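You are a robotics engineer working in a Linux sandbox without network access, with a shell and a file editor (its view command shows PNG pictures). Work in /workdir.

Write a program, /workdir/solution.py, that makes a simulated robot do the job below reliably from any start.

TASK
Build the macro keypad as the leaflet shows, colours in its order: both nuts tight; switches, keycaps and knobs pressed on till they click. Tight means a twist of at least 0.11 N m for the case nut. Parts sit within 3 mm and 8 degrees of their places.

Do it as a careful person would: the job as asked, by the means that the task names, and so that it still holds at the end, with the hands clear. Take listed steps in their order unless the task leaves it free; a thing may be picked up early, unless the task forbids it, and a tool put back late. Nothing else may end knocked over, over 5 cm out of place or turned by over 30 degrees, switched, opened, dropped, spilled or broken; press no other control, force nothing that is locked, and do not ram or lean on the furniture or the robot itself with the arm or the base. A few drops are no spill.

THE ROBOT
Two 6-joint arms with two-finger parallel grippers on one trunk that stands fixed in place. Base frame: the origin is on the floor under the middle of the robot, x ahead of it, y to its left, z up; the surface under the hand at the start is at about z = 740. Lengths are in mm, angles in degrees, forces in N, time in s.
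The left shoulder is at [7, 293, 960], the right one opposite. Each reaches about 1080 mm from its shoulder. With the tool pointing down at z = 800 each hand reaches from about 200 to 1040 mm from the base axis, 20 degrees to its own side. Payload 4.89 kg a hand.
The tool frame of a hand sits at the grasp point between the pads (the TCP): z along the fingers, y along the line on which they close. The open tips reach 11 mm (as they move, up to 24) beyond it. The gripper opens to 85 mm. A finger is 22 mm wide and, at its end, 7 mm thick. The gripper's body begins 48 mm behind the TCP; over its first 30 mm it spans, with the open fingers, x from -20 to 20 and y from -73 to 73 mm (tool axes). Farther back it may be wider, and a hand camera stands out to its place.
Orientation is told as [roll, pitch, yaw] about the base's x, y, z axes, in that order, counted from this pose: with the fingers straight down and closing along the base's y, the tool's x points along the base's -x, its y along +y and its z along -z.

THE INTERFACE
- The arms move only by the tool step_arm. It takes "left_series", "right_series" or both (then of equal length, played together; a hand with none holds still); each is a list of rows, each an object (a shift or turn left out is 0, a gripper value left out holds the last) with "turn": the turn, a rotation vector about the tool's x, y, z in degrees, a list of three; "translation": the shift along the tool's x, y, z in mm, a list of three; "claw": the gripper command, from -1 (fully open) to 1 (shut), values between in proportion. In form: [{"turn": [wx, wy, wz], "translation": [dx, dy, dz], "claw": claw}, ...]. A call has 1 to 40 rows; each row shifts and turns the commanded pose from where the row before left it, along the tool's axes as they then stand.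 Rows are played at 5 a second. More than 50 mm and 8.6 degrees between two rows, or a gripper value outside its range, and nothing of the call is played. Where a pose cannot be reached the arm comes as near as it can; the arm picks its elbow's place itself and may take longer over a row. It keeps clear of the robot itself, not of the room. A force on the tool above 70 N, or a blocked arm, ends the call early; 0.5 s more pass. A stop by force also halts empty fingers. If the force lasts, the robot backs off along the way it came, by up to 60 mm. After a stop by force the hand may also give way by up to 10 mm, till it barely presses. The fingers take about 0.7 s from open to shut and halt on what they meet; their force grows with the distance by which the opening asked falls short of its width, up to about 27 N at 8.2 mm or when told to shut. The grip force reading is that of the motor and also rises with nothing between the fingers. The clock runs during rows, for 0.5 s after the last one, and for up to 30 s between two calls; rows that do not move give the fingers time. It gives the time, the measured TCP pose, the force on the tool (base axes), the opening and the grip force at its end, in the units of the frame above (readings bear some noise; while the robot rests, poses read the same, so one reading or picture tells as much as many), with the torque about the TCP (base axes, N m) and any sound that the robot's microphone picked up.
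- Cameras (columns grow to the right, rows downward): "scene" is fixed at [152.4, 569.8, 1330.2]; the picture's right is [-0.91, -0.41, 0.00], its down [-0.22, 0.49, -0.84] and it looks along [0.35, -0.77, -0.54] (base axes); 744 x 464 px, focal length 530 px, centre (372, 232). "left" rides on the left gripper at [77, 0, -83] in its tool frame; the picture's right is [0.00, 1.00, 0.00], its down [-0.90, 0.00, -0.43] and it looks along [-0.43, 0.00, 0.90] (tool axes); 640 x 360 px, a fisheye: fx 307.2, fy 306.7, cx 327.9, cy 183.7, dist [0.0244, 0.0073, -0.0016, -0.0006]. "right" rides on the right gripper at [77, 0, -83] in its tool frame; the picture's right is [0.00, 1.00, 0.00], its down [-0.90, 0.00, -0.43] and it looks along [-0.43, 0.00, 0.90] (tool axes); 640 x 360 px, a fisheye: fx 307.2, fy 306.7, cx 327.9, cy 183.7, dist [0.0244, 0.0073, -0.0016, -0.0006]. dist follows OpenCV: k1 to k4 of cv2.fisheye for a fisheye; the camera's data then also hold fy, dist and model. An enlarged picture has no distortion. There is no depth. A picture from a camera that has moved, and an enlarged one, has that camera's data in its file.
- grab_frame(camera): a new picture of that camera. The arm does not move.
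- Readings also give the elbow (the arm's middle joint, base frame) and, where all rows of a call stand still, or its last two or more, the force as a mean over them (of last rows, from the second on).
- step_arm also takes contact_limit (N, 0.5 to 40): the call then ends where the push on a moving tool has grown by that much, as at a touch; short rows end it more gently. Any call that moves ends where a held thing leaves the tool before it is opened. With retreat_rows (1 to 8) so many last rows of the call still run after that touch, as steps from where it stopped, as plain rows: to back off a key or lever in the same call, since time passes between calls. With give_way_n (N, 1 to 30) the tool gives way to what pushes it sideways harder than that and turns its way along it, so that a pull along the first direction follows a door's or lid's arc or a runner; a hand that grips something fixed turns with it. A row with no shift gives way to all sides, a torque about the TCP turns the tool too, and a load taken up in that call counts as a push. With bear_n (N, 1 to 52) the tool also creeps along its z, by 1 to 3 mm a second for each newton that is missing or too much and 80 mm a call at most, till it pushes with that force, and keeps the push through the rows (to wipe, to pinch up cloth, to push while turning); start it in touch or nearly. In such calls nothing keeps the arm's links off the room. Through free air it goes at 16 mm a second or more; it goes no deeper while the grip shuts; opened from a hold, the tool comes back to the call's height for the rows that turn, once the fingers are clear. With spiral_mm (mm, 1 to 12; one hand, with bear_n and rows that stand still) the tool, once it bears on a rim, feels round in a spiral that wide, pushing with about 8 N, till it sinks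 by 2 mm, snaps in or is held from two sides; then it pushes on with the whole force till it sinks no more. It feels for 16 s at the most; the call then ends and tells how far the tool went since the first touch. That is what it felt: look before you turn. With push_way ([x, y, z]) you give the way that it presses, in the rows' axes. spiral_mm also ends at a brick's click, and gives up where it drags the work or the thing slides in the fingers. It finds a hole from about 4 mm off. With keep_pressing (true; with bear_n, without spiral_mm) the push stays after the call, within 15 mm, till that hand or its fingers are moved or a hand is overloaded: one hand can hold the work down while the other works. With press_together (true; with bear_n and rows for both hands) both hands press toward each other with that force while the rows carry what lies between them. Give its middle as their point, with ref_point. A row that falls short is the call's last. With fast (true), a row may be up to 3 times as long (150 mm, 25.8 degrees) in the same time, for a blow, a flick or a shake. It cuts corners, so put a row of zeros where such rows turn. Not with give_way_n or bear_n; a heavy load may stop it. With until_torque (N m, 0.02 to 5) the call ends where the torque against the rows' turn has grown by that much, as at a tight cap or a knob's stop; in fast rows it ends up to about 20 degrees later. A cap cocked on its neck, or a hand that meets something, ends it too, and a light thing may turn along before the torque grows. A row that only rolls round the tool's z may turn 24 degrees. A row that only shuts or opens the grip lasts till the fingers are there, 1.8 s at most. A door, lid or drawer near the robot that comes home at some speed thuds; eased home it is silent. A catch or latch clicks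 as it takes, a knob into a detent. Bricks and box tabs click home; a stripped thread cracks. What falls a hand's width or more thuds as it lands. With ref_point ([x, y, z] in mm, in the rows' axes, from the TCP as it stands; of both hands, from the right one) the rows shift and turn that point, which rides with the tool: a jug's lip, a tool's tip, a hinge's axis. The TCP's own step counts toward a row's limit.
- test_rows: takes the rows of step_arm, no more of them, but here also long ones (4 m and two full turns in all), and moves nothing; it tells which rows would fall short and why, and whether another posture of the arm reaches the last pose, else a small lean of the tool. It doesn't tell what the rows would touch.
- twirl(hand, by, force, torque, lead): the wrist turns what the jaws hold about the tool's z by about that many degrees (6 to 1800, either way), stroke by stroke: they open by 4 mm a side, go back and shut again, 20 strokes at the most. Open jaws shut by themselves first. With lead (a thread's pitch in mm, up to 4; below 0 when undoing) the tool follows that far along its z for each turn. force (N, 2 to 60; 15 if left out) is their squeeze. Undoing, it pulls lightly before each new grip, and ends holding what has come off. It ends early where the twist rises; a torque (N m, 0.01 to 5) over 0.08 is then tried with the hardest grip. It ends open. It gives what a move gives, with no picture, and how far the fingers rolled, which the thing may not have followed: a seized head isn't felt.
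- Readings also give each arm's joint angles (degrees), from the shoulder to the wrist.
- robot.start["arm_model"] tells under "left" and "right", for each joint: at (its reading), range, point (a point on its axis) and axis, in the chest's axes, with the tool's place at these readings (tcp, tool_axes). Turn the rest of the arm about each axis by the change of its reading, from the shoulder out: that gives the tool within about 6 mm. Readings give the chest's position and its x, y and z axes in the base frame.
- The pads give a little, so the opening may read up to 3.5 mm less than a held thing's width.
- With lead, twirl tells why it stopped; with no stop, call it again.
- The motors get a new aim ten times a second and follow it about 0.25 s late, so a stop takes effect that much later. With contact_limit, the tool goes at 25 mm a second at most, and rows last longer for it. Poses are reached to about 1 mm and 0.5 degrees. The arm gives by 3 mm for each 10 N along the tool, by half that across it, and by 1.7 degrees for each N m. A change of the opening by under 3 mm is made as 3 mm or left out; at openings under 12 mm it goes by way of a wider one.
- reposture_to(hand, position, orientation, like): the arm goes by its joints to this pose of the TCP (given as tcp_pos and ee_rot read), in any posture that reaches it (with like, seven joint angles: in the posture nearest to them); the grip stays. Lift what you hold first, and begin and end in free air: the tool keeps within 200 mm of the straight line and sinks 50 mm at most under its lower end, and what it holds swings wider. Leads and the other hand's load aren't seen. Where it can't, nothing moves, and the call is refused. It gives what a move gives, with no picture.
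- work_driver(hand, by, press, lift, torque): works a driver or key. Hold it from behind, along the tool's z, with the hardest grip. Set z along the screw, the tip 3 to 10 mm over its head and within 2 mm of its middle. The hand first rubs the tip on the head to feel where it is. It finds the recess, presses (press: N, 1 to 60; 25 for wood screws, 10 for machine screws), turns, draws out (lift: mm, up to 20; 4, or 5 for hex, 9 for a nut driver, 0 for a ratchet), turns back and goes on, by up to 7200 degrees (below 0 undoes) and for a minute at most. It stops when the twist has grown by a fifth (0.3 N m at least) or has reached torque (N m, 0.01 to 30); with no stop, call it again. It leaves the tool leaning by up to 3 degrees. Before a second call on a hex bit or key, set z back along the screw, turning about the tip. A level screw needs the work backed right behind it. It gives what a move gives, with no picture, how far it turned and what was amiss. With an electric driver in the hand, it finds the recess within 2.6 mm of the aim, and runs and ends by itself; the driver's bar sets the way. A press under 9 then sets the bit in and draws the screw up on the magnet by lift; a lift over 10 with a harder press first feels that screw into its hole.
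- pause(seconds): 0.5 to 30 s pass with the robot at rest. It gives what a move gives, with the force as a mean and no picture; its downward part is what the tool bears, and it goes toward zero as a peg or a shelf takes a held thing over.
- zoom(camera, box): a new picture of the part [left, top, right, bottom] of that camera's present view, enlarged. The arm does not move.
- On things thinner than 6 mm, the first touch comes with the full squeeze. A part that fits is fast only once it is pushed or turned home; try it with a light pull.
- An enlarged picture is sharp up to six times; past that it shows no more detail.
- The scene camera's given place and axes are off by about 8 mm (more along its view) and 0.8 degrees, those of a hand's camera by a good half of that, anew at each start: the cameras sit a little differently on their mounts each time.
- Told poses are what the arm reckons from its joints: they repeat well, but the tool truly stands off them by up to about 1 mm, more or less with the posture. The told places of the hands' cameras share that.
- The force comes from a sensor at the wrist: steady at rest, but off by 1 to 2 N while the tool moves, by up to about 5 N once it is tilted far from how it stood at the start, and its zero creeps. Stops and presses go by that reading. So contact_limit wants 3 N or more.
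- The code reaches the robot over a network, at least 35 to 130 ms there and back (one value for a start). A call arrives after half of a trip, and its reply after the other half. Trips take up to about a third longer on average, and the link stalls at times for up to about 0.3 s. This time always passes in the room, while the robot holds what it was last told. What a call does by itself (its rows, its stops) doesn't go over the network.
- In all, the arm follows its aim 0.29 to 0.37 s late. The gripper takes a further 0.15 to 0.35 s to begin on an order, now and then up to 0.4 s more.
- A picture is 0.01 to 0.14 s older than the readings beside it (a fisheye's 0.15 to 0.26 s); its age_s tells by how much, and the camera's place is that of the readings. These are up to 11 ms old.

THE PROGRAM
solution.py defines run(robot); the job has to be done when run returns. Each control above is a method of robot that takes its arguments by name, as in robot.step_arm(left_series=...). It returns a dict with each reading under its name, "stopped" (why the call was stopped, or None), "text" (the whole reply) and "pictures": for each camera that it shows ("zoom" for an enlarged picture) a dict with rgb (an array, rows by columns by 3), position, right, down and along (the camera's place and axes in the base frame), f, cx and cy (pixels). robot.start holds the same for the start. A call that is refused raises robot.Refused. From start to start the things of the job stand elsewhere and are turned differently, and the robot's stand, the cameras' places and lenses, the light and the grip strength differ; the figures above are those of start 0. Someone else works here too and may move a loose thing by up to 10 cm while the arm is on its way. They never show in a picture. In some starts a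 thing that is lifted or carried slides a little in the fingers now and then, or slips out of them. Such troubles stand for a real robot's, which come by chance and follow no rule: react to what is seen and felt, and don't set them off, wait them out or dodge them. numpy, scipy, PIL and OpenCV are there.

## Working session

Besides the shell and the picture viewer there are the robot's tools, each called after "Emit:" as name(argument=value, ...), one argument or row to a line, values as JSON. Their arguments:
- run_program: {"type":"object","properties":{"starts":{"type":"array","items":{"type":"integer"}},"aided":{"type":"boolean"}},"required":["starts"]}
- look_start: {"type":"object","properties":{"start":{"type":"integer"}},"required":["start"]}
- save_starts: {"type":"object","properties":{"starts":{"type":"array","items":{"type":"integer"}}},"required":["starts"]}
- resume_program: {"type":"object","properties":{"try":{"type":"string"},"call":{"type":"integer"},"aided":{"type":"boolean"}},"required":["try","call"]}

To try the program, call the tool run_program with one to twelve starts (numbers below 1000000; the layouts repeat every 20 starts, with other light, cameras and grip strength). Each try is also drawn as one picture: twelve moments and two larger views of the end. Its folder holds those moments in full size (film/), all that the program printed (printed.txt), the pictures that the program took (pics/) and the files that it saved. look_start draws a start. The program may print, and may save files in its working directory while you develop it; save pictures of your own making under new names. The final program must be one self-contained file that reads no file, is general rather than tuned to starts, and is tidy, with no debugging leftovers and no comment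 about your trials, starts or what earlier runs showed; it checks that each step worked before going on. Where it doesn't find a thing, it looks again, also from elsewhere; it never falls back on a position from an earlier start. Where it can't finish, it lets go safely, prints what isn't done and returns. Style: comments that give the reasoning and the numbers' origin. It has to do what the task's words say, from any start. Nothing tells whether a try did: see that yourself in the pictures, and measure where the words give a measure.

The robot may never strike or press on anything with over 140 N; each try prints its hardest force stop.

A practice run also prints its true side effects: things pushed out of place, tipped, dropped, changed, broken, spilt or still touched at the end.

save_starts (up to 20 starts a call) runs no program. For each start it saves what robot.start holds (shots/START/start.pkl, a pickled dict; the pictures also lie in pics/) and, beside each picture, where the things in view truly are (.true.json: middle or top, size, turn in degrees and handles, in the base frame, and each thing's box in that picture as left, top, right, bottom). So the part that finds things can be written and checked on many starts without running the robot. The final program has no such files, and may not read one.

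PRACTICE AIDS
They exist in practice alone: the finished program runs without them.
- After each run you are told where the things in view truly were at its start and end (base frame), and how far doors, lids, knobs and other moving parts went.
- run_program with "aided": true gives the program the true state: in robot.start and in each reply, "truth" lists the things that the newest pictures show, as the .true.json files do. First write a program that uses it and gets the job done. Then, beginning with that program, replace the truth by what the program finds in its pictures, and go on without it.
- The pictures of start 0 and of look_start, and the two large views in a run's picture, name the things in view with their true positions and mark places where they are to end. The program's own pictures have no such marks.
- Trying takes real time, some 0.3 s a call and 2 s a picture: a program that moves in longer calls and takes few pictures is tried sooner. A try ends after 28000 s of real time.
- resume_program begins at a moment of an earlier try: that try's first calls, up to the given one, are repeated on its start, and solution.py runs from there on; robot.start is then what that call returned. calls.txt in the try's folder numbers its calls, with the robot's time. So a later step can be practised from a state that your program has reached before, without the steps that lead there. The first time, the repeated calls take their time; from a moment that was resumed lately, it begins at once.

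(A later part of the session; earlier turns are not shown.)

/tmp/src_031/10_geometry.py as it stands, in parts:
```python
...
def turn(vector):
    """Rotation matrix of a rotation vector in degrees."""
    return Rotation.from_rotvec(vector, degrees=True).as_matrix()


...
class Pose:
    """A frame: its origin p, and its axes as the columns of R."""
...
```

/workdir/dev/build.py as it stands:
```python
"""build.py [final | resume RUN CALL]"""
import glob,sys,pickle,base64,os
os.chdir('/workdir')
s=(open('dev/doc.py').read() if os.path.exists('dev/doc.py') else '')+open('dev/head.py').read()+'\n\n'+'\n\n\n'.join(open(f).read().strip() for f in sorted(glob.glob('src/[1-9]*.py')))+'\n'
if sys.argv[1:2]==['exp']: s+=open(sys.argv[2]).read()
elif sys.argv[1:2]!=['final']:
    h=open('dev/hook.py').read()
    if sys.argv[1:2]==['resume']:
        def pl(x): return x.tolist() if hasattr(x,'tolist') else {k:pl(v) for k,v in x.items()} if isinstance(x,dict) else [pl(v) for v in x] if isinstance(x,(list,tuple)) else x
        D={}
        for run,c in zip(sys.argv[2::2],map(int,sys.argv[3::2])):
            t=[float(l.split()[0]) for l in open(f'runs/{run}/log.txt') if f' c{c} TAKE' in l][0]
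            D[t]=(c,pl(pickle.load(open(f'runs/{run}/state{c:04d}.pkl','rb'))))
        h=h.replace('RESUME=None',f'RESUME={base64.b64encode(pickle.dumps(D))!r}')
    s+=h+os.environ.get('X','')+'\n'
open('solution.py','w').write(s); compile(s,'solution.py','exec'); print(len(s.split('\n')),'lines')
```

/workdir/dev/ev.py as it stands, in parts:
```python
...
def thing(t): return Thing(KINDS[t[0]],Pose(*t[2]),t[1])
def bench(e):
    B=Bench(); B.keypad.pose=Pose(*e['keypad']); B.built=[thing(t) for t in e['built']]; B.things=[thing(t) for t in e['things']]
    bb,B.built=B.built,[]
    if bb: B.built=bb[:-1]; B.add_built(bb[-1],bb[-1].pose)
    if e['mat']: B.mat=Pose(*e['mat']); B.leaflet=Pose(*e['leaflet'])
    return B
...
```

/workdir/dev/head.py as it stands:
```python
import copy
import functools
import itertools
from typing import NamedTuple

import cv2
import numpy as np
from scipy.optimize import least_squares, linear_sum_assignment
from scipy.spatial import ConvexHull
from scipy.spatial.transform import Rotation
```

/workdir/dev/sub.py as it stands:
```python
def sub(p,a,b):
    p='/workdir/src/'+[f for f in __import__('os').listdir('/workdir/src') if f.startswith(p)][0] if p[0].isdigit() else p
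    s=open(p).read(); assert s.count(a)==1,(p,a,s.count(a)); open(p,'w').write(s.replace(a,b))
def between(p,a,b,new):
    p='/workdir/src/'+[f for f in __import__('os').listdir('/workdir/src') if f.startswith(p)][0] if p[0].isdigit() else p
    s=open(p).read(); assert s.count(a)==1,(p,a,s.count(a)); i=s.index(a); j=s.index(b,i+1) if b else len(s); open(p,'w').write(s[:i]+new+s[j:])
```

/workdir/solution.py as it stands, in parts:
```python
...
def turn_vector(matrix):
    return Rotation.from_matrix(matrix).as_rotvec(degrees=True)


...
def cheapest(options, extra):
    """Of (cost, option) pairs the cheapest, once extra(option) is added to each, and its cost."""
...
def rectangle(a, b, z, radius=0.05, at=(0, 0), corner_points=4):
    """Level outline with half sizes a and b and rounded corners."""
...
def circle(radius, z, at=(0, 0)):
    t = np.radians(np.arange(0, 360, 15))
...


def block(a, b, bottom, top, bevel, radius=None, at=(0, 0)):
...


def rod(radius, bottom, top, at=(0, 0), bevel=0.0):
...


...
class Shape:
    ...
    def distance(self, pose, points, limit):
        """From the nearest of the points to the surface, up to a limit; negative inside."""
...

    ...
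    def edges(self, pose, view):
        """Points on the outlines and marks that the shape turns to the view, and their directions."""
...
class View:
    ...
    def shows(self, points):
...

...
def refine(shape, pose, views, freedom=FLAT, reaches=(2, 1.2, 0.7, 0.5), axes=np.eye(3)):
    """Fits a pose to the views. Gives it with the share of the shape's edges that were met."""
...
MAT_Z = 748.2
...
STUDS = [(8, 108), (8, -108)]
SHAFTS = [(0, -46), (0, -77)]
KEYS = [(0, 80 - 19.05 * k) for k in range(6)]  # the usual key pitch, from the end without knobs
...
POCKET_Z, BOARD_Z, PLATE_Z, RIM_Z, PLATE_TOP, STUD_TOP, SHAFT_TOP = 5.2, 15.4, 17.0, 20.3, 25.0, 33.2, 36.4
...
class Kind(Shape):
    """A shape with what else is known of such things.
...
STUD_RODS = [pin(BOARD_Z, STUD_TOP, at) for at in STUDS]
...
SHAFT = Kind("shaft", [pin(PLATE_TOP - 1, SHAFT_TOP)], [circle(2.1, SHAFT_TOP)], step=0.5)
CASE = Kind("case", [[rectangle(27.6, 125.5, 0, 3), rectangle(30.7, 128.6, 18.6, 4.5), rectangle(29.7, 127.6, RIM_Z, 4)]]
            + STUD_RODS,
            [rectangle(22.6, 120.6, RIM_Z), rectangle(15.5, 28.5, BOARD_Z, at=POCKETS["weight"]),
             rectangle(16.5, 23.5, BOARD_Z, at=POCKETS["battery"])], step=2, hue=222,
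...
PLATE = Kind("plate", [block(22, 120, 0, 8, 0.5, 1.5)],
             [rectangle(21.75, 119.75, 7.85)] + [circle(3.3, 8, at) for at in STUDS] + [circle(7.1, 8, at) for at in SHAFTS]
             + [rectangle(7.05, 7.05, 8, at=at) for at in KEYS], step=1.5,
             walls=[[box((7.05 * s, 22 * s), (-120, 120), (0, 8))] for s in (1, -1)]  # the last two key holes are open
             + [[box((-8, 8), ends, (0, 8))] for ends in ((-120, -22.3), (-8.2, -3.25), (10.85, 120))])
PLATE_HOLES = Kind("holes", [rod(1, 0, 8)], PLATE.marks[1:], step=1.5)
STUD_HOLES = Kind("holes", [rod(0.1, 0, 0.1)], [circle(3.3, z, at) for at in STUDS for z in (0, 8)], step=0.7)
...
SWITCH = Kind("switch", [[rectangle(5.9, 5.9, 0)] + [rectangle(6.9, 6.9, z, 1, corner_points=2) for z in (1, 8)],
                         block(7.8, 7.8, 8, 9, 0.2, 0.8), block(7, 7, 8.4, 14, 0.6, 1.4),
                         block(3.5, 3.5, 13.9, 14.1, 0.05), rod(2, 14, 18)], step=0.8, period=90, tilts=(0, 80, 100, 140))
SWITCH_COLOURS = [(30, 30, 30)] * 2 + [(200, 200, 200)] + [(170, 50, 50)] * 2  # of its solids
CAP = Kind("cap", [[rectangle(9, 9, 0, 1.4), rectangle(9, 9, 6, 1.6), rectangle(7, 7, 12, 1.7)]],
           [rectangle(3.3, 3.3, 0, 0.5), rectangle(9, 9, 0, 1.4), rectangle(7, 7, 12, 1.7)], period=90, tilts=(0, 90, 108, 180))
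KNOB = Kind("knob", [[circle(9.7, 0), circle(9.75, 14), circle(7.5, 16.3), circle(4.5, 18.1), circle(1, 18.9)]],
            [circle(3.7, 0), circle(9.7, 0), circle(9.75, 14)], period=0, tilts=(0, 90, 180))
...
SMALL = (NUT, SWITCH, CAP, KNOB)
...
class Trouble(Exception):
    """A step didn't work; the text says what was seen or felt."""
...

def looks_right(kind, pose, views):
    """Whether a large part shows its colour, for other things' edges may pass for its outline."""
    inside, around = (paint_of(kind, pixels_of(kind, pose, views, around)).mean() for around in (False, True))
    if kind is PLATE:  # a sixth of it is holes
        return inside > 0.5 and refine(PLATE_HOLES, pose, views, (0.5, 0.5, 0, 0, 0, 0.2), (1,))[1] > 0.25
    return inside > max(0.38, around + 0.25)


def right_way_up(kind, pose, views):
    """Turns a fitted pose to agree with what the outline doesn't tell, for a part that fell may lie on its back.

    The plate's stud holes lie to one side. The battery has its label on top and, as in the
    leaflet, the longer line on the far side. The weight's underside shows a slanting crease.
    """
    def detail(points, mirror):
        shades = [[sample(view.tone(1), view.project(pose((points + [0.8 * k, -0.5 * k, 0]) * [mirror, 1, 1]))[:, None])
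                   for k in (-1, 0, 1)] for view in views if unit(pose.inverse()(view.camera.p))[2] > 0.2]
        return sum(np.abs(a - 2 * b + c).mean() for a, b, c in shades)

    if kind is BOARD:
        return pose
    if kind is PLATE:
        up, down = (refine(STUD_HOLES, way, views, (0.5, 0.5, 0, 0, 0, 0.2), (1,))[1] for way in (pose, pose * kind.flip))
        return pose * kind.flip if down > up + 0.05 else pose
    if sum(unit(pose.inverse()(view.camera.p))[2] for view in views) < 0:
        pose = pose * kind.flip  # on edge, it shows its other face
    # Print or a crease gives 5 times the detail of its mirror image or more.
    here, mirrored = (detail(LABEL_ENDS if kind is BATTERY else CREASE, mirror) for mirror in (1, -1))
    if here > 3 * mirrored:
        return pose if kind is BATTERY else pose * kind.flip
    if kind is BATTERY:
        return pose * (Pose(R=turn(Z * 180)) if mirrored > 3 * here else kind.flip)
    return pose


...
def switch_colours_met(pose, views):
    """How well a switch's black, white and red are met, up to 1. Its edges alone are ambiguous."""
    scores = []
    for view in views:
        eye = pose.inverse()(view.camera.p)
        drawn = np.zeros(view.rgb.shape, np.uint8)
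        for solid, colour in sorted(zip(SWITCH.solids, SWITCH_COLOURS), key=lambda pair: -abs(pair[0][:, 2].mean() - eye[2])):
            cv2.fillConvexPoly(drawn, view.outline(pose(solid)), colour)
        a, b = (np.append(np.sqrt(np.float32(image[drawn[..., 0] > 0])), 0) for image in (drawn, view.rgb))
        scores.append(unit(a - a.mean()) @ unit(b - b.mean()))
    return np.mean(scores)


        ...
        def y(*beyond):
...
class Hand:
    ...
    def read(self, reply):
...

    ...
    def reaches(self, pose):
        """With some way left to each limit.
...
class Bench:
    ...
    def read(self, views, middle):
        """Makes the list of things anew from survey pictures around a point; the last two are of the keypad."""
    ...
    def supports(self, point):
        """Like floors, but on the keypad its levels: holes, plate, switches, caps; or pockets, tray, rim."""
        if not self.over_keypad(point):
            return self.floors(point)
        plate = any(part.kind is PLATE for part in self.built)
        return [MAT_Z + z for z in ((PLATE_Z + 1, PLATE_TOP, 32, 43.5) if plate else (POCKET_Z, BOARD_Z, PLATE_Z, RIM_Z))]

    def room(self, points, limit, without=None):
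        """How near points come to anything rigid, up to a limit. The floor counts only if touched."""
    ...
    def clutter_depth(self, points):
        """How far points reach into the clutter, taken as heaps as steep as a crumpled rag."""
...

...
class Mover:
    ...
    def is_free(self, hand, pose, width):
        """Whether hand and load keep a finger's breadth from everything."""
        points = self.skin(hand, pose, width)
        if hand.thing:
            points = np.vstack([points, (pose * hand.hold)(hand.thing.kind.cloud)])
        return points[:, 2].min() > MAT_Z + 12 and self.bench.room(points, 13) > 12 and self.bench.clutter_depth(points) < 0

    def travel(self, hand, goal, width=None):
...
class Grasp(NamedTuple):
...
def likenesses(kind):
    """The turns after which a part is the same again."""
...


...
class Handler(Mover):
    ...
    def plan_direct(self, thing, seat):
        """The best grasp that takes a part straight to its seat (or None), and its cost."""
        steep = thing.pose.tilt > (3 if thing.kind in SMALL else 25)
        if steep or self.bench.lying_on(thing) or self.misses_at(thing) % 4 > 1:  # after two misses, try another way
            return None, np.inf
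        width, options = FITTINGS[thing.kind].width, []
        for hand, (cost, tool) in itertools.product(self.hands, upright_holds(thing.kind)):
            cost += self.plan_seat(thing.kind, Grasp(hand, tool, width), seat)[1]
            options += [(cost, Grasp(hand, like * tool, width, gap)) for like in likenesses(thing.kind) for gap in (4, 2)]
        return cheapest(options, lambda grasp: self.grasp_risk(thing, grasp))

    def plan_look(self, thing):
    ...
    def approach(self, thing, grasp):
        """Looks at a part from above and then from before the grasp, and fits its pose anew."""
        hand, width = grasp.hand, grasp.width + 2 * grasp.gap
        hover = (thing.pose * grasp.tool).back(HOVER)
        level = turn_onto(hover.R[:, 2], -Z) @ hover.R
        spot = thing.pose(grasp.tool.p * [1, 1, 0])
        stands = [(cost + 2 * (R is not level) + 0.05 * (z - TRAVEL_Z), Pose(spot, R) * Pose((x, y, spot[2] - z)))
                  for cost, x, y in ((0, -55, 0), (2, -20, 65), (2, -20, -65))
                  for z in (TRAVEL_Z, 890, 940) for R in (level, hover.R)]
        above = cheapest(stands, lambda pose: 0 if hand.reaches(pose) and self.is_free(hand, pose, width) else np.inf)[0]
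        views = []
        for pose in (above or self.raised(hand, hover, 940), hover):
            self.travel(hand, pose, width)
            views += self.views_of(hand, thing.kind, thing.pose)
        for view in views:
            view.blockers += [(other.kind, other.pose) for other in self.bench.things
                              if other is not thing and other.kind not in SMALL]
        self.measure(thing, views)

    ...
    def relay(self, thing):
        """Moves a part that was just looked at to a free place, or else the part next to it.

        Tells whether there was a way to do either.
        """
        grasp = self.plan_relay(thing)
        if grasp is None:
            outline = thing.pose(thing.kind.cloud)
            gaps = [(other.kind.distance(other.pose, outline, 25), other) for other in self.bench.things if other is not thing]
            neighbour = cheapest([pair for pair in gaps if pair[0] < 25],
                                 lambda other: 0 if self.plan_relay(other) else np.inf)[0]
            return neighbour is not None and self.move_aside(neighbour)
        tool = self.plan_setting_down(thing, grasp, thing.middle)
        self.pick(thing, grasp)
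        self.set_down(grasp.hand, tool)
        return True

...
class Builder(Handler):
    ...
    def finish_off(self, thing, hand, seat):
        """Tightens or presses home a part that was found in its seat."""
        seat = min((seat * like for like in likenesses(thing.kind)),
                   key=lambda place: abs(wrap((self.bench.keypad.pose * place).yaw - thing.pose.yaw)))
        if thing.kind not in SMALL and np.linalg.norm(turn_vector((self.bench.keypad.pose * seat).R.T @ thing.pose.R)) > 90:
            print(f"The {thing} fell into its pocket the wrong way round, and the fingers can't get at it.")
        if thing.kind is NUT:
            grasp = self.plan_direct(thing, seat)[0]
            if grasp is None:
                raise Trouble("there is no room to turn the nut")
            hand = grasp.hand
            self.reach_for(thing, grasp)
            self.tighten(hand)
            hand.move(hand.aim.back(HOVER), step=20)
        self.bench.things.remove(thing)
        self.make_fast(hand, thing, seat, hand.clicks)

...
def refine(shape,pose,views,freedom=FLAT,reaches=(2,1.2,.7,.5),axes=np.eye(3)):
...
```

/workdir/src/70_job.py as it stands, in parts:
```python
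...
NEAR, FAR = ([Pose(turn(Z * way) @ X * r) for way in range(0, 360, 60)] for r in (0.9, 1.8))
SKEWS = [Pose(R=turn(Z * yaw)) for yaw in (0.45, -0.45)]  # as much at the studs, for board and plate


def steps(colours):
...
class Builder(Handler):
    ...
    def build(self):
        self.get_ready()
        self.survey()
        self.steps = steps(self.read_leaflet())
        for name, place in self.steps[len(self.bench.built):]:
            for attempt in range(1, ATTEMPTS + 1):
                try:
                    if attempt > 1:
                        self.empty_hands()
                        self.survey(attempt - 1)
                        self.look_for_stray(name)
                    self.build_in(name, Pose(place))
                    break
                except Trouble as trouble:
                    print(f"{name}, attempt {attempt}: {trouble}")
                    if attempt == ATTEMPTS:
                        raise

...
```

```bash
cd /workdir && export OMP_NUM_THREADS=1 OPENBLAS_NUM_THREADS=1 && python - <<'E'
exec(open('dev/sub.py').read())
sub('30','''CASE = Kind("case", [[rectangle(27.6, 125.5, 0, 3), rectangle(30.7, 128.6, 18.6, 4.5), rectangle(29.7, 127.6, RIM_Z, 4)]]
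            + STUD_RODS,
''','''CASE = Kind("case", [[rectangle(27.6, 125.5, 0, 3), rectangle(30.7, 128.6, 18.6, 4.5),
                      rectangle(29.7, 127.6, RIM_Z, 4)]] + STUD_RODS,
''')
sub('30','''             [rectangle(21.75, 119.75, 7.85)] + [circle(3.3, 8, at) for at in STUDS] + [circle(7.1, 8, at) for at in SHAFTS]
             + [rectangle(7.05, 7.05, 8, at=at) for at in KEYS], step=1.5,
''','''             [rectangle(21.75, 119.75, 7.85)] + [circle(3.3, 8, at) for at in STUDS]
             + [circle(7.1, 8, at) for at in SHAFTS] + [rectangle(7.05, 7.05, 8, at=at) for at in KEYS], step=1.5,
''')
sub('30','''                         block(3.5, 3.5, 13.9, 14.1, 0.05), rod(2, 14, 18)], step=0.8, period=90, tilts=(0, 80, 100, 140))
''','''                         block(3.5, 3.5, 13.9, 14.1, 0.05), rod(2, 14, 18)],
              step=0.8, period=90, tilts=(0, 80, 100, 140))
''')
sub('30','''rectangle(7, 7, 12, 1.7)], period=90, tilts=(0, 90, 108, 180))''','''rectangle(7, 7, 12, 1.7)],
           period=90, tilts=(0, 90, 108, 180))''')
sub('35','''        up, down = (refine(STUD_HOLES, way, views, (0.5, 0.5, 0, 0, 0, 0.2), (1,))[1] for way in (pose, pose * kind.flip))
''','''        up, down = (edges_met(STUD_HOLES, way, views) for way in (pose, pose * kind.flip))
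''')
sub('35','''refine(PLATE_HOLES, pose, views, (0.5, 0.5, 0, 0, 0, 0.2), (1,))[1] > 0.25''','''edges_met(PLATE_HOLES, pose, views) > 0.25''')
sub('35','''def looks_right(kind, pose, views):''','''def edges_met(shape, pose, views):
    """The share of a shape's edges that the views show right where a pose has them."""
    return refine(shape, pose, views, (0.5, 0.5, 0, 0, 0, 0.2), (1,))[1]


def looks_right(kind, pose, views):''')
sub('35','''        for solid, colour in sorted(zip(SWITCH.solids, SWITCH_COLOURS), key=lambda pair: -abs(pair[0][:, 2].mean() - eye[2])):
''','''        layers = zip(SWITCH.solids, SWITCH_COLOURS)
        for solid, colour in sorted(layers, key=lambda layer: -abs(layer[0][:, 2].mean() - eye[2])):  # far ones first
''')
sub('50','''        plate = any(part.kind is PLATE for part in self.built)
        return [MAT_Z + z for z in ((PLATE_Z + 1, PLATE_TOP, 32, 43.5) if plate else (POCKET_Z, BOARD_Z, PLATE_Z, RIM_Z))]
''','''        if any(part.kind is PLATE for part in self.built):
            return [MAT_Z + z for z in (PLATE_Z + 1, PLATE_TOP, 32, 43.5)]
        return [MAT_Z + z for z in (POCKET_Z, BOARD_Z, PLATE_Z, RIM_Z)]
''')
sub('55','''        return points[:, 2].min() > MAT_Z + 12 and self.bench.room(points, 13) > 12 and self.bench.clutter_depth(points) < 0
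''','''        return (points[:, 2].min() > MAT_Z + 12 and self.bench.room(points, 13) > 12
                and self.bench.clutter_depth(points) < 0)
''')
sub('60','''            options += [(cost, Grasp(hand, like * tool, width, gap)) for like in likenesses(thing.kind) for gap in (4, 2)]
''','''            options += [(cost, Grasp(hand, like * tool, width, gap))
                        for like in likenesses(thing.kind) for gap in (4, 2)]
''')
sub('60','''        above = cheapest(stands, lambda pose: 0 if hand.reaches(pose) and self.is_free(hand, pose, width) else np.inf)[0]
''','''        above = next((pose for _, pose in sorted(stands, key=lambda stand: stand[0])
                      if hand.reaches(pose) and self.is_free(hand, pose, width)), None)
''')
sub('60','''            gaps = [(other.kind.distance(other.pose, outline, 25), other) for other in self.bench.things if other is not thing]
''','''            gaps = [(other.kind.distance(other.pose, outline, 25), other)
                    for other in self.bench.things if other is not thing]
''')
sub('70','''        if thing.kind not in SMALL and np.linalg.norm(turn_vector((self.bench.keypad.pose * seat).R.T @ thing.pose.R)) > 90:
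''','''        turned = np.linalg.norm(turn_vector((self.bench.keypad.pose * seat).R.T @ thing.pose.R))
        if thing.kind not in SMALL and turned > 90:
''')
E
cat > dev/doc.py <<'E'
"""Builds the macro keypad as its leaflet shows.

The steps are: weight and battery into their pockets, the circuit board, the switch plate, two
nuts, six switches, six keycaps in the order of colours read from the leaflet, and two knobs.

The fits have less than a millimetre of play, and the cameras are told up to 8 mm off. So both
hand cameras are first calibrated, on their own fingers and on the empty case. A survey from above
then finds every part by its known edges. Each part in turn is

  1. measured from close by, and first set upright or uncovered if it can't be taken as it lies,
  2. picked up, and measured again in the fingers together with the keypad, which is loose,
  3. lowered into its seat by feel, and pressed till it clicks or turned till it is tight,
  4. looked at once more, to check that it is home.

Any step that doesn't work raises Trouble. The hands are then emptied, the bench is surveyed again
from other places, and the part is taken up from wherever it now lies.
"""

E
awk 'length>120{print FILENAME":"FNR": "length}' src/*.py; python dev/build.py final && python - <<'E'
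# crude static check: undefined / unused names
import ast,builtins,symtable,collections,re
s=open('/workdir/solution.py').read(); t=ast.parse(s)
top=symtable.symtable(s,'s','exec'); g={x.get_name() for x in top.get_symbols() if x.is_assigned() or x.is_imported() or x.is_namespace()}
def walk(tb):
    for x in tb.get_symbols():
        if x.is_global() and x.is_referenced() and x.get_name() not in g and not hasattr(builtins,x.get_name()): print('UNDEF',tb.get_name(),x.get_name())
        if tb.get_type()=='function' and x.is_local() and not x.is_referenced() and x.get_name() not in('_','self') and not any(x.get_name() in [y.get_name() for y in c.get_symbols()] for c in tb.get_children()): print('unused local',tb.get_name(),x.get_name())
    for c in tb.get_children(): walk(c)
walk(top)
names=[n.name for n in ast.walk(t) if isinstance(n,(ast.FunctionDef,ast.ClassDef))]+list(g)
for n in set(names):
    if len(re.findall(r'\b'+n+r'\b',s))<2: print('once',n)
E
```

```text
2149 lines
unused local genexpr .0
unused local genexpr .0
unused local scan shape
unused local scan reach
unused local scan paint
unused local genexpr .0
unused local effects view
unused local genexpr .0
unused local genexpr part
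unused local find_large end
unused local genexpr .0
unused local detail points
unused local detail mirror
unused local genexpr .0
unused local genexpr .0
unused local genexpr .0
unused local genexpr .0
unused local genexpr .0
unused local fit_keypad near
unused local genexpr .0
unused local genexpr .0
unused local genexpr .0
unused local leaflet_colours column
unused local leaflet_colours row
unused local lying_poses spot
unused local lying_poses floor
unused local leaning_poses kind
unused local leaning_poses spot
unused local leaning_poses tilt
unused local genexpr .0
unused local genexpr .0
unused local genexpr .0
unused local genexpr .0
unused local genexpr .0
unused local genexpr .0
unused local genexpr .0
unused local genexpr .0
unused local genexpr .0
unused local share_out guess
unused local genexpr .0
unused local genexpr .0
unused local lying_on thing
unused local lying_on above
unused local genexpr .0
unused local genexpr .0
unused local genexpr .0
unused local views_of hand
unused local views_of pose
unused local views_of size
unused local genexpr .0
unused local web_holds web
unused local genexpr .0
unused local genexpr .0
unused local genexpr .0
unused local plan_seat seat
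unused local genexpr .0
unused local plan_direct cost
unused local plan_relay cost
unused local plan_setting_down slant
unused local genexpr .0
unused local plan_nudge cost
unused local plan_nudge p
unused local approach level
unused local approach spot
unused local genexpr .0
unused local relay outline
unused local genexpr .0
unused local genexpr r
unused local choose seat
unused local genexpr .0
unused local genexpr .0
unused local genexpr .0
unused local genexpr .0
unused local press_home top
once __call__
once __mul__
once __str__
once run
```

```bash
cd /workdir && export OMP_NUM_THREADS=1 OPENBLAS_NUM_THREADS=1 && python - <<'E'
exec(open('dev/sub.py').read())
sub('70','''SKEWS = [Pose(R=turn(Z * yaw)) for yaw in (0.45, -0.45)]  # as much at the studs, for board and plate
''','''SKEWS = [Pose(R=turn(Z * yaw)) for yaw in (0.45, -0.45)]  # as much at the studs, for board and plate
SETBACKS = (Trouble, ValueError, IndexError, cv2.error)  # the others come of a picture that shows too little to fit
''')
sub('70','''                except Trouble as trouble:
                    print(f"{name}, attempt''','''                except SETBACKS as trouble:
                    print(f"{name}, attempt''')
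sub('70','''            except Trouble as trouble:
                print(trouble)''','''            except SETBACKS as trouble:
                print(trouble)''')
sub('70','''    except Trouble as trouble:
        left =''','''    except SETBACKS as trouble:
        left =''')
E
python dev/build.py
```

```text
2292 lines
```

Emit:
run_program(
  starts=[33,38,40,41,46,48,49],
)

```text
start 33: the program ran to its end; ended at 1312 s after 554 calls; force stops 0; side effects: none; picture: runs/042_start33/film.png
truly, at the start (base frame, mm): brass weight middle [667.0, 151.0, 753.0], turned -114.0 degrees; battery pack middle [713.0, 339.0, 751.0], turned -177.0 degrees; circuit board middle [672.0, -3.0, 768.0], turned -74.0 degrees; switch plate middle [729.0, 3.0, 752.0], turned -90.0 degrees; case nut middle [751.0, -153.0, 756.0], turned -131.0 degrees; case nut middle [678.0, -366.0, 748.0], turned -44.0 degrees; keypad switch middle [453.0, 155.0, 749.0], turned -89.0 degrees; keypad switch middle [580.0, 327.0, 757.0], turned -13.0 degrees; keypad switch middle [446.0, 197.0, 748.0], turned 148.0 degrees; keypad switch middle [488.0, 297.0, 757.0], turned 76.0 degrees; keypad switch middle [504.0, 184.0, 757.0], turned 32.0 degrees; keypad switch middle [337.0, 188.0, 749.0], turned 108.0 degrees; red blank keycap middle [395.0, -187.0, 746.0], turned -9.0 degrees; orange blank keycap middle [405.0, -237.0, 746.0], turned -18.0 degrees; yellow blank keycap middle [578.0, -287.0, 754.0], turned -82.0 degrees; green blank keycap middle [483.0, -295.0, 754.0], turned -65.0 degrees
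truly, at the end (base frame, mm): brass weight middle [558.0, 50.0, 758.0], turned 91.0 degrees; battery pack middle [558.0, -40.0, 758.0], turned -90.0 degrees; circuit board middle [558.0, 5.0, 774.0], turned -90.0 degrees; switch plate middle [559.0, 5.0, 769.0], turned -90.0 degrees; case nut middle [566.0, 112.0, 781.0], turned -148.0 degrees; case nut middle [566.0, -104.0, 781.0], turned 155.0 degrees; keypad switch middle [559.0, 85.0, 774.0], turned 0.0 degrees; keypad switch middle [559.0, 9.0, 774.0], turned -90.0 degrees; keypad switch middle [559.0, -10.0, 774.0], turned 90.0 degrees; keypad switch middle [559.0, 66.0, 774.0], turned 0.0 degrees; keypad switch middle [559.0, 47.0, 774.0], turned -90.0 degrees; keypad switch middle [559.0, 28.0, 774.0], turned 0.0 degrees; red blank keycap middle [559.0, 85.0, 786.0], turned 90.0 degrees; orange blank keycap middle [559.0, 66.0, 786.0], turned -90.0 degrees; yellow blank keycap middle [559.0, 47.0, 786.0], turned 179.0 degrees; green blank keycap middle [559.0, 28.0, 786.0], turned 179.0 degrees
built 20 sim 1311.8

start 38: the program ran to its end; ended at 1247 s after 530 calls; force stops 0; side effects: none; picture: runs/042_start38/film.png
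truly, at the start (base frame, mm): brass weight middle [862.0, 90.0, 753.0], turned -35.0 degrees; battery pack middle [820.0, 214.0, 753.0], turned -174.0 degrees; circuit board middle [859.0, 42.0, 769.0], turned 68.0 degrees; switch plate middle [879.0, -97.0, 752.0], turned -90.0 degrees; case nut middle [761.0, -229.0, 757.0], turned 167.0 degrees; case nut middle [793.0, -441.0, 748.0], turned -164.0 degrees; keypad switch middle [503.0, 15.0, 749.0], turned -74.0 degrees; keypad switch middle [672.0, 229.0, 757.0], turned 88.0 degrees; keypad switch middle [728.0, 140.0, 757.0], turned -138.0 degrees; keypad switch middle [712.0, 59.0, 757.0], turned 15.0 degrees; keypad switch middle [555.0, 108.0, 749.0], turned -97.0 degrees; keypad switch middle [649.0, -12.0, 757.0], turned -35.0 degrees; red blank keycap middle [646.0, -398.0, 754.0], turned -81.0 degrees; orange blank keycap middle [550.0, -398.0, 746.0], turned 95.0 degrees; yellow blank keycap middle [653.0, -228.0, 754.0], turned 80.0 degrees; green blank keycap middle [560.0, -327.0, 746.0], turned -175.0 degrees
truly, at the end (base frame, mm): brass weight middle [708.0, -50.0, 758.0], turned -90.0 degrees; battery pack middle [708.0, -141.0, 758.0], turned -90.0 degrees; circuit board middle [709.0, -95.0, 774.0], turned -90.0 degrees; switch plate middle [708.0, -95.0, 769.0], turned -90.0 degrees; case nut middle [716.0, -204.0, 781.0], turned 157.0 degrees; case nut middle [716.0, 12.0, 781.0], turned -69.0 degrees; keypad switch middle [708.0, -53.0, 774.0], turned 180.0 degrees; keypad switch middle [708.0, -110.0, 774.0], turned 0.0 degrees; keypad switch middle [708.0, -34.0, 774.0], turned 90.0 degrees; keypad switch middle [708.0, -72.0, 774.0], turned 180.0 degrees; keypad switch middle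 [708.0, -91.0, 774.0], turned 180.0 degrees; keypad switch middle [708.0, -15.0, 774.0], turned 90.0 degrees; red blank keycap middle [708.0, -15.0, 786.0], turned 0.0 degrees; orange blank keycap middle [708.0, -34.0, 786.0], turned 0.0 degrees; yellow blank keycap middle [708.0, -53.0, 786.0], turned 0.0 degrees; green blank keycap middle [708.0, -72.0, 786.0], turned 90.0 degrees
built 20 sim 1247.2

start 40: the program ran to its end; ended at 1302 s after 553 calls; force stops 0; side effects: none; picture: runs/042_start40/film.png
truly, at the start (base frame, mm): brass weight middle [665.0, 50.0, 753.0], turned -179.0 degrees; battery pack middle [626.0, 184.0, 753.0], turned 60.0 degrees; circuit board middle [643.0, -76.0, 769.0], turned 83.0 degrees; switch plate middle [715.0, -122.0, 752.0], turned -83.0 degrees; case nut middle [668.0, -278.0, 756.0], turned 48.0 degrees; case nut middle [663.0, -326.0, 756.0], turned 76.0 degrees; keypad switch middle [360.0, -16.0, 749.0], turned 30.0 degrees; keypad switch middle [536.0, 211.0, 757.0], turned -81.0 degrees; keypad switch middle [362.0, 59.0, 749.0], turned 17.0 degrees; keypad switch middle [453.0, 93.0, 749.0], turned -82.0 degrees; keypad switch middle [483.0, 226.0, 757.0], turned 97.0 degrees; keypad switch middle [498.0, 47.0, 757.0], turned -9.0 degrees; red blank keycap middle [580.0, -354.0, 754.0], turned 129.0 degrees; orange blank keycap middle [512.0, -398.0, 754.0], turned -159.0 degrees; yellow blank keycap middle [456.0, -268.0, 750.0], turned -127.0 degrees; green blank keycap middle [471.0, -212.0, 754.0], turned -137.0 degrees
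truly, at the end (base frame, mm): brass weight middle [557.0, -51.0, 758.0], turned -90.0 degrees; battery pack middle [557.0, -141.0, 758.0], turned -90.0 degrees; circuit board middle [557.0, -96.0, 774.0], turned -90.0 degrees; switch plate middle [558.0, -96.0, 769.0], turned -90.0 degrees; case nut middle [566.0, -204.0, 781.0], turned 32.0 degrees; case nut middle [565.0, 12.0, 781.0], turned 64.0 degrees; keypad switch middle [558.0, -35.0, 774.0], turned -90.0 degrees; keypad switch middle [558.0, -111.0, 774.0], turned 180.0 degrees; keypad switch middle [558.0, -73.0, 774.0], turned -90.0 degrees; keypad switch middle [558.0, -54.0, 774.0], turned -180.0 degrees; keypad switch middle [558.0, -92.0, 774.0], turned 0.0 degrees; keypad switch middle [558.0, -16.0, 774.0], turned 90.0 degrees; red blank keycap middle [558.0, -16.0, 786.0], turned 180.0 degrees; orange blank keycap middle [558.0, -35.0, 786.0], turned 90.0 degrees; yellow blank keycap middle [558.0, -54.0, 786.0], turned 180.0 degrees; green blank keycap middle [558.0, -73.0, 786.0], turned 90.0 degrees
nut, attempt 1: the nut isn't where it was
built 20 sim 1301.7

start 41: the program ran to its end; ended at 1293 s after 545 calls; force stops 0; side effects: none; picture: runs/042_start41/film.png
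truly, at the start (base frame, mm): brass weight middle [646.0, 117.0, 753.0], turned -56.0 degrees; battery pack middle [697.0, 309.0, 753.0], turned -45.0 degrees; circuit board middle [676.0, 210.0, 769.0], turned 96.0 degrees; switch plate middle [729.0, 3.0, 752.0], turned -90.0 degrees; case nut middle [647.0, -15.0, 756.0], turned 172.0 degrees; case nut middle [744.0, -232.0, 756.0], turned 95.0 degrees; keypad switch middle [582.0, 231.0, 757.0], turned -11.0 degrees; keypad switch middle [577.0, 276.0, 757.0], turned -101.0 degrees; keypad switch middle [481.0, 235.0, 757.0], turned -109.0 degrees; keypad switch middle [547.0, 189.0, 757.0], turned 118.0 degrees; keypad switch middle [421.0, 228.0, 749.0], turned -112.0 degrees; keypad switch middle [493.0, 288.0, 757.0], turned 14.0 degrees; red blank keycap middle [531.0, -191.0, 754.0], turned 148.0 degrees; orange blank keycap middle [509.0, -241.0, 754.0], turned 89.0 degrees; yellow blank keycap middle [557.0, -149.0, 754.0], turned -72.0 degrees; green blank keycap middle [462.0, -133.0, 751.0], turned -58.0 degrees
truly, at the end (base frame, mm): brass weight middle [558.0, 49.0, 758.0], turned -90.0 degrees; battery pack middle [558.0, -41.0, 758.0], turned -90.0 degrees; circuit board middle [559.0, 4.0, 774.0], turned -90.0 degrees; switch plate middle [558.0, 5.0, 769.0], turned -90.0 degrees; case nut middle [566.0, 112.0, 781.0], turned 157.0 degrees; case nut middle [566.0, -104.0, 781.0], turned 64.0 degrees; keypad switch middle [559.0, 47.0, 774.0], turned -90.0 degrees; keypad switch middle [558.0, 9.0, 774.0], turned 180.0 degrees; keypad switch middle [558.0, 28.0, 774.0], turned 180.0 degrees; keypad switch middle [559.0, 66.0, 774.0], turned 0.0 degrees; keypad switch middle [558.0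, -10.0, 774.0], turned 179.0 degrees; keypad switch middle [559.0, 85.0, 774.0], turned -90.0 degrees; red blank keycap middle [559.0, 85.0, 786.0], turned 180.0 degrees; orange blank keycap middle [559.0, 66.0, 786.0], turned -1.0 degrees; yellow blank keycap middle [559.0, 47.0, 786.0], turned -90.0 degrees; green blank keycap middle [558.0, 28.0, 786.0], turned 180.0 degrees
built 20 sim 1293.3

start 46: the program ran to its end; ended at 1364 s after 551 calls; force stops 0; side effects: none; picture: runs/042_start46/film.png
truly, at the start (base frame, mm): brass weight middle [648.0, -28.0, 753.0], turned 155.0 degrees; battery pack middle [678.0, 187.0, 753.0], turned -175.0 degrees; circuit board middle [666.0, 114.0, 769.0], turned -107.0 degrees; switch plate middle [729.0, -47.0, 752.0], turned -90.0 degrees; case nut middle [715.0, -269.0, 756.0], turned 116.0 degrees; case nut middle [769.0, -302.0, 748.0], turned -18.0 degrees; keypad switch middle [557.0, 110.0, 757.0], turned -149.0 degrees; keypad switch middle [448.0, 255.0, 749.0], turned 154.0 degrees; keypad switch middle [547.0, 262.0, 757.0], turned 128.0 degrees; keypad switch middle [386.0, 36.0, 749.0], turned -68.0 degrees; keypad switch middle [490.0, 205.0, 757.0], turned -93.0 degrees; keypad switch middle [578.0, 243.0, 757.0], turned -92.0 degrees; red blank keycap middle [334.0, -170.0, 746.0], turned -5.0 degrees; orange blank keycap middle [397.0, -296.0, 746.0], turned 79.0 degrees; yellow blank keycap middle [570.0, -297.0, 754.0], turned -105.0 degrees; green blank keycap middle [457.0, -242.0, 750.0], turned -50.0 degrees
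truly, at the end (base frame, mm): brass weight middle [559.0, -2.0, 758.0], turned 90.0 degrees; battery pack middle [559.0, -92.0, 758.0], turned -90.0 degrees; circuit board middle [559.0, -47.0, 774.0], turned -90.0 degrees; switch plate middle [559.0, -47.0, 769.0], turned -90.0 degrees; case nut middle [567.0, 61.0, 781.0], turned 97.0 degrees; case nut middle [568.0, -155.0, 781.0], turned -25.0 degrees; keypad switch middle [559.0, 33.0, 774.0], turned -90.0 degrees; keypad switch middle [559.0, -5.0, 774.0], turned 90.0 degrees; keypad switch middle [559.0, -62.0, 774.0], turned 0.0 degrees; keypad switch middle [559.0, 14.0, 774.0], turned -179.0 degrees; keypad switch middle [559.0, -24.0, 774.0], turned -180.0 degrees; keypad switch middle [559.0, -43.0, 774.0], turned 180.0 degrees; red blank keycap middle [559.0, 33.0, 786.0], turned -90.0 degrees; orange blank keycap middle [559.0, 14.0, 786.0], turned 0.0 degrees; yellow blank keycap middle [559.0, -5.0, 786.0], turned -180.0 degrees; green blank keycap middle [559.0, -24.0, 786.0], turned -90.0 degrees
built 20 sim 1364.3

start 48: the program ran to its end; ended at 1196 s after 528 calls; force stops 0; side effects: none; picture: runs/042_start48/film.png
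truly, at the start (base frame, mm): brass weight middle [710.0, -30.0, 753.0], turned -13.0 degrees; battery pack middle [793.0, 257.0, 753.0], turned 46.0 degrees; circuit board middle [790.0, 40.0, 767.0], turned 91.0 degrees; switch plate middle [779.0, 3.0, 752.0], turned -90.0 degrees; case nut middle [724.0, -168.0, 756.0], turned -146.0 degrees; case nut middle [734.0, -263.0, 756.0], turned 154.0 degrees; keypad switch middle [484.0, 157.0, 748.0], turned -68.0 degrees; keypad switch middle [408.0, 210.0, 749.0], turned -89.0 degrees; keypad switch middle [574.0, 216.0, 757.0], turned -71.0 degrees; keypad switch middle [552.0, 138.0, 757.0], turned -40.0 degrees; keypad switch middle [547.0, 95.0, 757.0], turned -153.0 degrees; keypad switch middle [464.0, 187.0, 749.0], turned 146.0 degrees; red blank keycap middle [385.0, -137.0, 746.0], turned 167.0 degrees; orange blank keycap middle [623.0, -301.0, 754.0], turned -83.0 degrees; yellow blank keycap middle [453.0, -327.0, 746.0], turned 89.0 degrees; green blank keycap middle [529.0, -221.0, 754.0], turned -149.0 degrees
truly, at the end (base frame, mm): brass weight middle [607.0, 50.0, 758.0], turned -90.0 degrees; battery pack middle [608.0, -40.0, 758.0], turned -90.0 degrees; circuit board middle [608.0, 6.0, 774.0], turned -90.0 degrees; switch plate middle [607.0, 6.0, 769.0], turned -90.0 degrees; case nut middle [616.0, 113.0, 781.0], turned -160.0 degrees; case nut middle [615.0, -103.0, 781.0], turned 124.0 degrees; keypad switch middle [607.0, -9.0, 774.0], turned -90.0 degrees; keypad switch middle [607.0, 10.0, 774.0], turned -180.0 degrees; keypad switch middle [607.0, 29.0, 774.0], turned 180.0 degrees; keypad switch middle [607.0, 67.0, 774.0], turned -90.0 degrees; keypad switch middle [608.0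, 86.0, 774.0], turned -90.0 degrees; keypad switch middle [607.0, 48.0, 774.0], turned 90.0 degrees; red blank keycap middle [608.0, 86.0, 786.0], turned 90.0 degrees; orange blank keycap middle [607.0, 67.0, 786.0], turned 180.0 degrees; yellow blank keycap middle [607.0, 48.0, 786.0], turned 0.0 degrees; green blank keycap middle [607.0, 29.0, 786.0], turned 90.0 degrees
built 20 sim 1195.7

start 49: the program ran to its end; ended at 1609 s after 697 calls; force stops 0; side effects: none; picture: runs/042_start49/film.png
truly, at the start (base frame, mm): brass weight middle [735.0, -119.0, 753.0], turned 113.0 degrees; battery pack middle [846.0, 101.0, 753.0], turned 71.0 degrees; circuit board middle [793.0, 15.0, 769.0], turned 77.0 degrees; switch plate middle [829.0, -147.0, 752.0], turned -90.0 degrees; case nut middle [753.0, -318.0, 756.0], turned 4.0 degrees; case nut middle [821.0, -447.0, 756.0], turned -46.0 degrees; keypad switch middle [480.0, -32.0, 749.0], turned -9.0 degrees; keypad switch middle [615.0, 180.0, 757.0], turned 2.0 degrees; keypad switch middle [576.0, 174.0, 757.0], turned -128.0 degrees; keypad switch middle [554.0, 62.0, 749.0], turned 175.0 degrees; keypad switch middle [685.0, 176.0, 757.0], turned -41.0 degrees; keypad switch middle [577.0, -58.0, 757.0], turned -73.0 degrees; red blank keycap middle [648.0, -392.0, 754.0], turned -22.0 degrees; orange blank keycap middle [559.0, -206.0, 750.0], turned 92.0 degrees; yellow blank keycap middle [572.0, -445.0, 754.0], turned 143.0 degrees; green blank keycap middle [540.0, -357.0, 746.0], turned 176.0 degrees
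truly, at the end (base frame, mm): brass weight middle [658.0, -101.0, 758.0], turned 90.0 degrees; battery pack middle [659.0, -191.0, 758.0], turned -90.0 degrees; circuit board middle [658.0, -147.0, 774.0], turned -90.0 degrees; switch plate middle [659.0, -147.0, 769.0], turned -90.0 degrees; case nut middle [666.0, -39.0, 781.0], turned 9.0 degrees; case nut middle [667.0, -255.0, 781.0], turned -56.0 degrees; keypad switch middle [659.0, -86.0, 774.0], turned -90.0 degrees; keypad switch middle [659.0, -143.0, 774.0], turned -90.0 degrees; keypad switch middle [659.0, -124.0, 774.0], turned 180.0 degrees; keypad switch middle [659.0, -105.0, 774.0], turned 90.0 degrees; keypad switch middle [659.0, -162.0, 774.0], turned 180.0 degrees; keypad switch middle [659.0, -67.0, 774.0], turned 0.0 degrees; red blank keycap middle [659.0, -67.0, 786.0], turned 90.0 degrees; orange blank keycap middle [659.0, -86.0, 786.0], turned 0.0 degrees; yellow blank keycap middle [659.0, -105.0, 786.0], turned 90.0 degrees; green blank keycap middle [659.0, -124.0, 786.0], turned -89.0 degrees
battery, attempt 1: the battery isn't home
nut, attempt 1: the nut left the fingers
nut, attempt 1: the nut left the fingers
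orange cap, attempt 1: the fingers closed to 0 mm at the orange cap
built 20 sim 1608.8
```

```bash
cd /workdir; for r in runs/042_*/; do echo $r $(grep -c "snap" $r/log.txt) snaps $(grep -c "rose to the torque" $r/log.txt) rose; grep -E "swivel|TROUBLE|SHORT|FINISH|NUDGE|No click|END" $r/log.txt | cut -c1-120; done; grep -B12 -A14 "battery isn't home" runs/042_start49/log.txt | cut -c1-150
```

```text
runs/042_start33/ 14 snaps 2 rose
    33 c30 swivel 10 [-0.01 -0.14 -0.06] q0.57 [557.8   2.3 748.2] y-0.0 t0.0
    59 c46 swivel 10 [ 0.03 -0.19  0.11] q0.64 [557.9   2.6 748.2] y-0.0 t0.0
  1312 c554 END built 20 real 1955
runs/042_start38/ 14 snaps 2 rose
    34 c30 swivel 10 [ 0.09 -0.   -0.03] q0.59 [707.9 -97.  748.2] y0.1 t0.0
    61 c46 swivel 10 [-0.02  0.01 -0.03] q0.62 [707.8 -96.3 748.2] y0.0 t0.0
  1247 c530 END built 20 real 1888
runs/042_start40/ 14 snaps 2 rose
    34 c30 swivel 10 [0.02 0.18 0.07] q0.62 [557.7 -96.6 748.2] y0.2 t0.0
    61 c46 swivel 10 [-0.06  0.06  0.05] q0.59 [556.8 -97.8 748.2] y-0.0 t0.0
   533 c214 TROUBLE the nut isn't where it was
  1302 c553 END built 20 real 1956
runs/042_start41/ 14 snaps 2 rose
    36 c30 swivel 10 [ 0.06 -0.09  0.  ] q0.60 [557.2   3.8 748.2] y0.1 t0.0
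    63 c46 swivel 10 [-0.01  0.1   0.03] q0.61 [558.1   3.  748.2] y-0.1 t0.0
  1293 c545 END built 20 real 1871
runs/042_start46/ 14 snaps 2 rose
    37 c30 swivel 10 [-0.03 -0.05 -0.05] q0.62 [558.1 -46.4 748.2] y-0.0 t0.0
    64 c46 swivel 10 [-0.06 -0.05 -0.13] q0.64 [557.7 -46.7 748.2] y-0.1 t0.0
  1364 c551 END built 20 real 2007
runs/042_start48/ 14 snaps 2 rose
    32 c30 swivel 10 [ 0.01  0.06 -0.03] q0.61 [608.    3.5 748.2] y0.1 t0.0
    58 c46 swivel 10 [-0.04  0.03  0.04] q0.57 [607.9   3.3 748.2] y-0.0 t0.0
  1196 c528 END built 20 real 1780
runs/042_start49/ 14 snaps 2 rose
    34 c30 swivel 10 [0.05 0.17 0.1 ] q0.60 [ 658.3 -146.7  748.2] y0.2 t0.0
    61 c46 swivel 10 [-0.01 -0.46 -0.07] q0.54 [ 657.8 -146.9  748.2] y0.0 t0.0
   265 c145 TROUBLE the battery isn't home
   325 c172 FINISH OFF battery
   408 c228 TROUBLE the nut left the fingers
   660 c281 TROUBLE the nut left the fingers
  1163 c472 TROUBLE the fingers closed to 0 mm at the orange cap
  1609 c697 END built 20 real 2368
   239 c130   pick battery left [846.1 101.4 773. ] y-18.6 t0.0 w 46 gap 4 risk 3.0
   245 c132    feel left 0.3 F [ 0.  -0.5  0.6] off [-0.35 -0.13] 
   248 c134    picked w 46.0
   254 c136    keypad q0.70 d [-0.29 -0.28] [ 658.3 -146.9  748.2] y0.1 t0.0
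   254 c137    check_hold battery q0.86 d [-0.07 -0.02 -0.  ] rot [-0.   -1.11  0.  ]
   254 c137    check_hold battery q0.86 d [ 0.04 -0.01 -0.13] rot [-0.   -1.01  0.  ]
   258 c139    feel left -0.1 F [-0.2 -0.1  0. ] off [-0.15  0.28]  at [  0.28 -44.76  19.3 ] l -180
   260 c140    feel left 1.2 F [-1.6  0.2  2.2] off [-0.08  0.28]  at [  0.18 -44.72  14.  ] l -180
   263 c143    keypad q0.75 d [-0.39  0.02] [ 658.  -146.8  748.2] y-0.0 t0.0
   263 c143    seat_error battery q0.80 d [ 0.26  0.22 -0.51] rot [0.06 1.17 0.15]
   265 c145    keypad q0.78 d [0.34 0.14] [ 658.3 -146.7  748.2] y0.0 t0.0
   265 c145    seat_error battery q0.77 d [ 0.52 -0.03  5.93] rot [ 0.04  1.28 -0.04]
   265 c145 TROUBLE the battery isn't home
   291 c168    fit board [492.5 123.5 740.2] y0.1 t0.0 q0.61 d [  3.28   1.52 -13.  ]
   291 c168    fit plate [ 829.  -146.8  748.2] y0.1 t0.0 q0.54 d [-0.68 -0.1   0.  ]
   291 c168    fit battery [601.1 227.2 750.2] y45.0 t180.0 q0.23 d [-2.41  2.11  2.  ]
   291 c168    fit battery [ 657.4 -191.   773.6] y-90.0 t180.0 q0.54 d [-0.49  0.24 11.4 ]
   291 c168 survey [ 658.7 -146.6  748.2] y0.1 t0.0 {'boa': 1, 'pla': 1, 'bat': 1, 'nut': 2, 'kno': 2, 'red': 1, 'blu': 1, 'whi': 1, 'yel': 1, 'swi': 
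   291 c168 TAKE battery
   325 c172    fit battery [ 658.5 -191.5  753.4] y0.3 t0.0 q0.69 d [  1.02  -0.51 -20.2 ]
   325 c172 FINISH OFF battery
   325 c173    keypad q0.71 d [-0.59 -0.13] [ 658.1 -146.7  748.2] y0.1 t0.0
   325 c173    seat_error battery q0.87 d [-0.07  0.14  0.06] rot [-0.06 -0.83  0.05]
   325 c173 TAKE board
   331 c179    fit board [491.5 122.5 740.2] y0.1 t0.0 q0.61 d [-0.98 -0.96 -0.  ]
   331 c179   pick board right [491.6  76.5 775.7] y0.1 t0.0 w 6 gap 4 risk 4.4
   342 c181    feel left 0.6 F [0.1 0.4 0.2] off [ 0.18 -0.06] 
```

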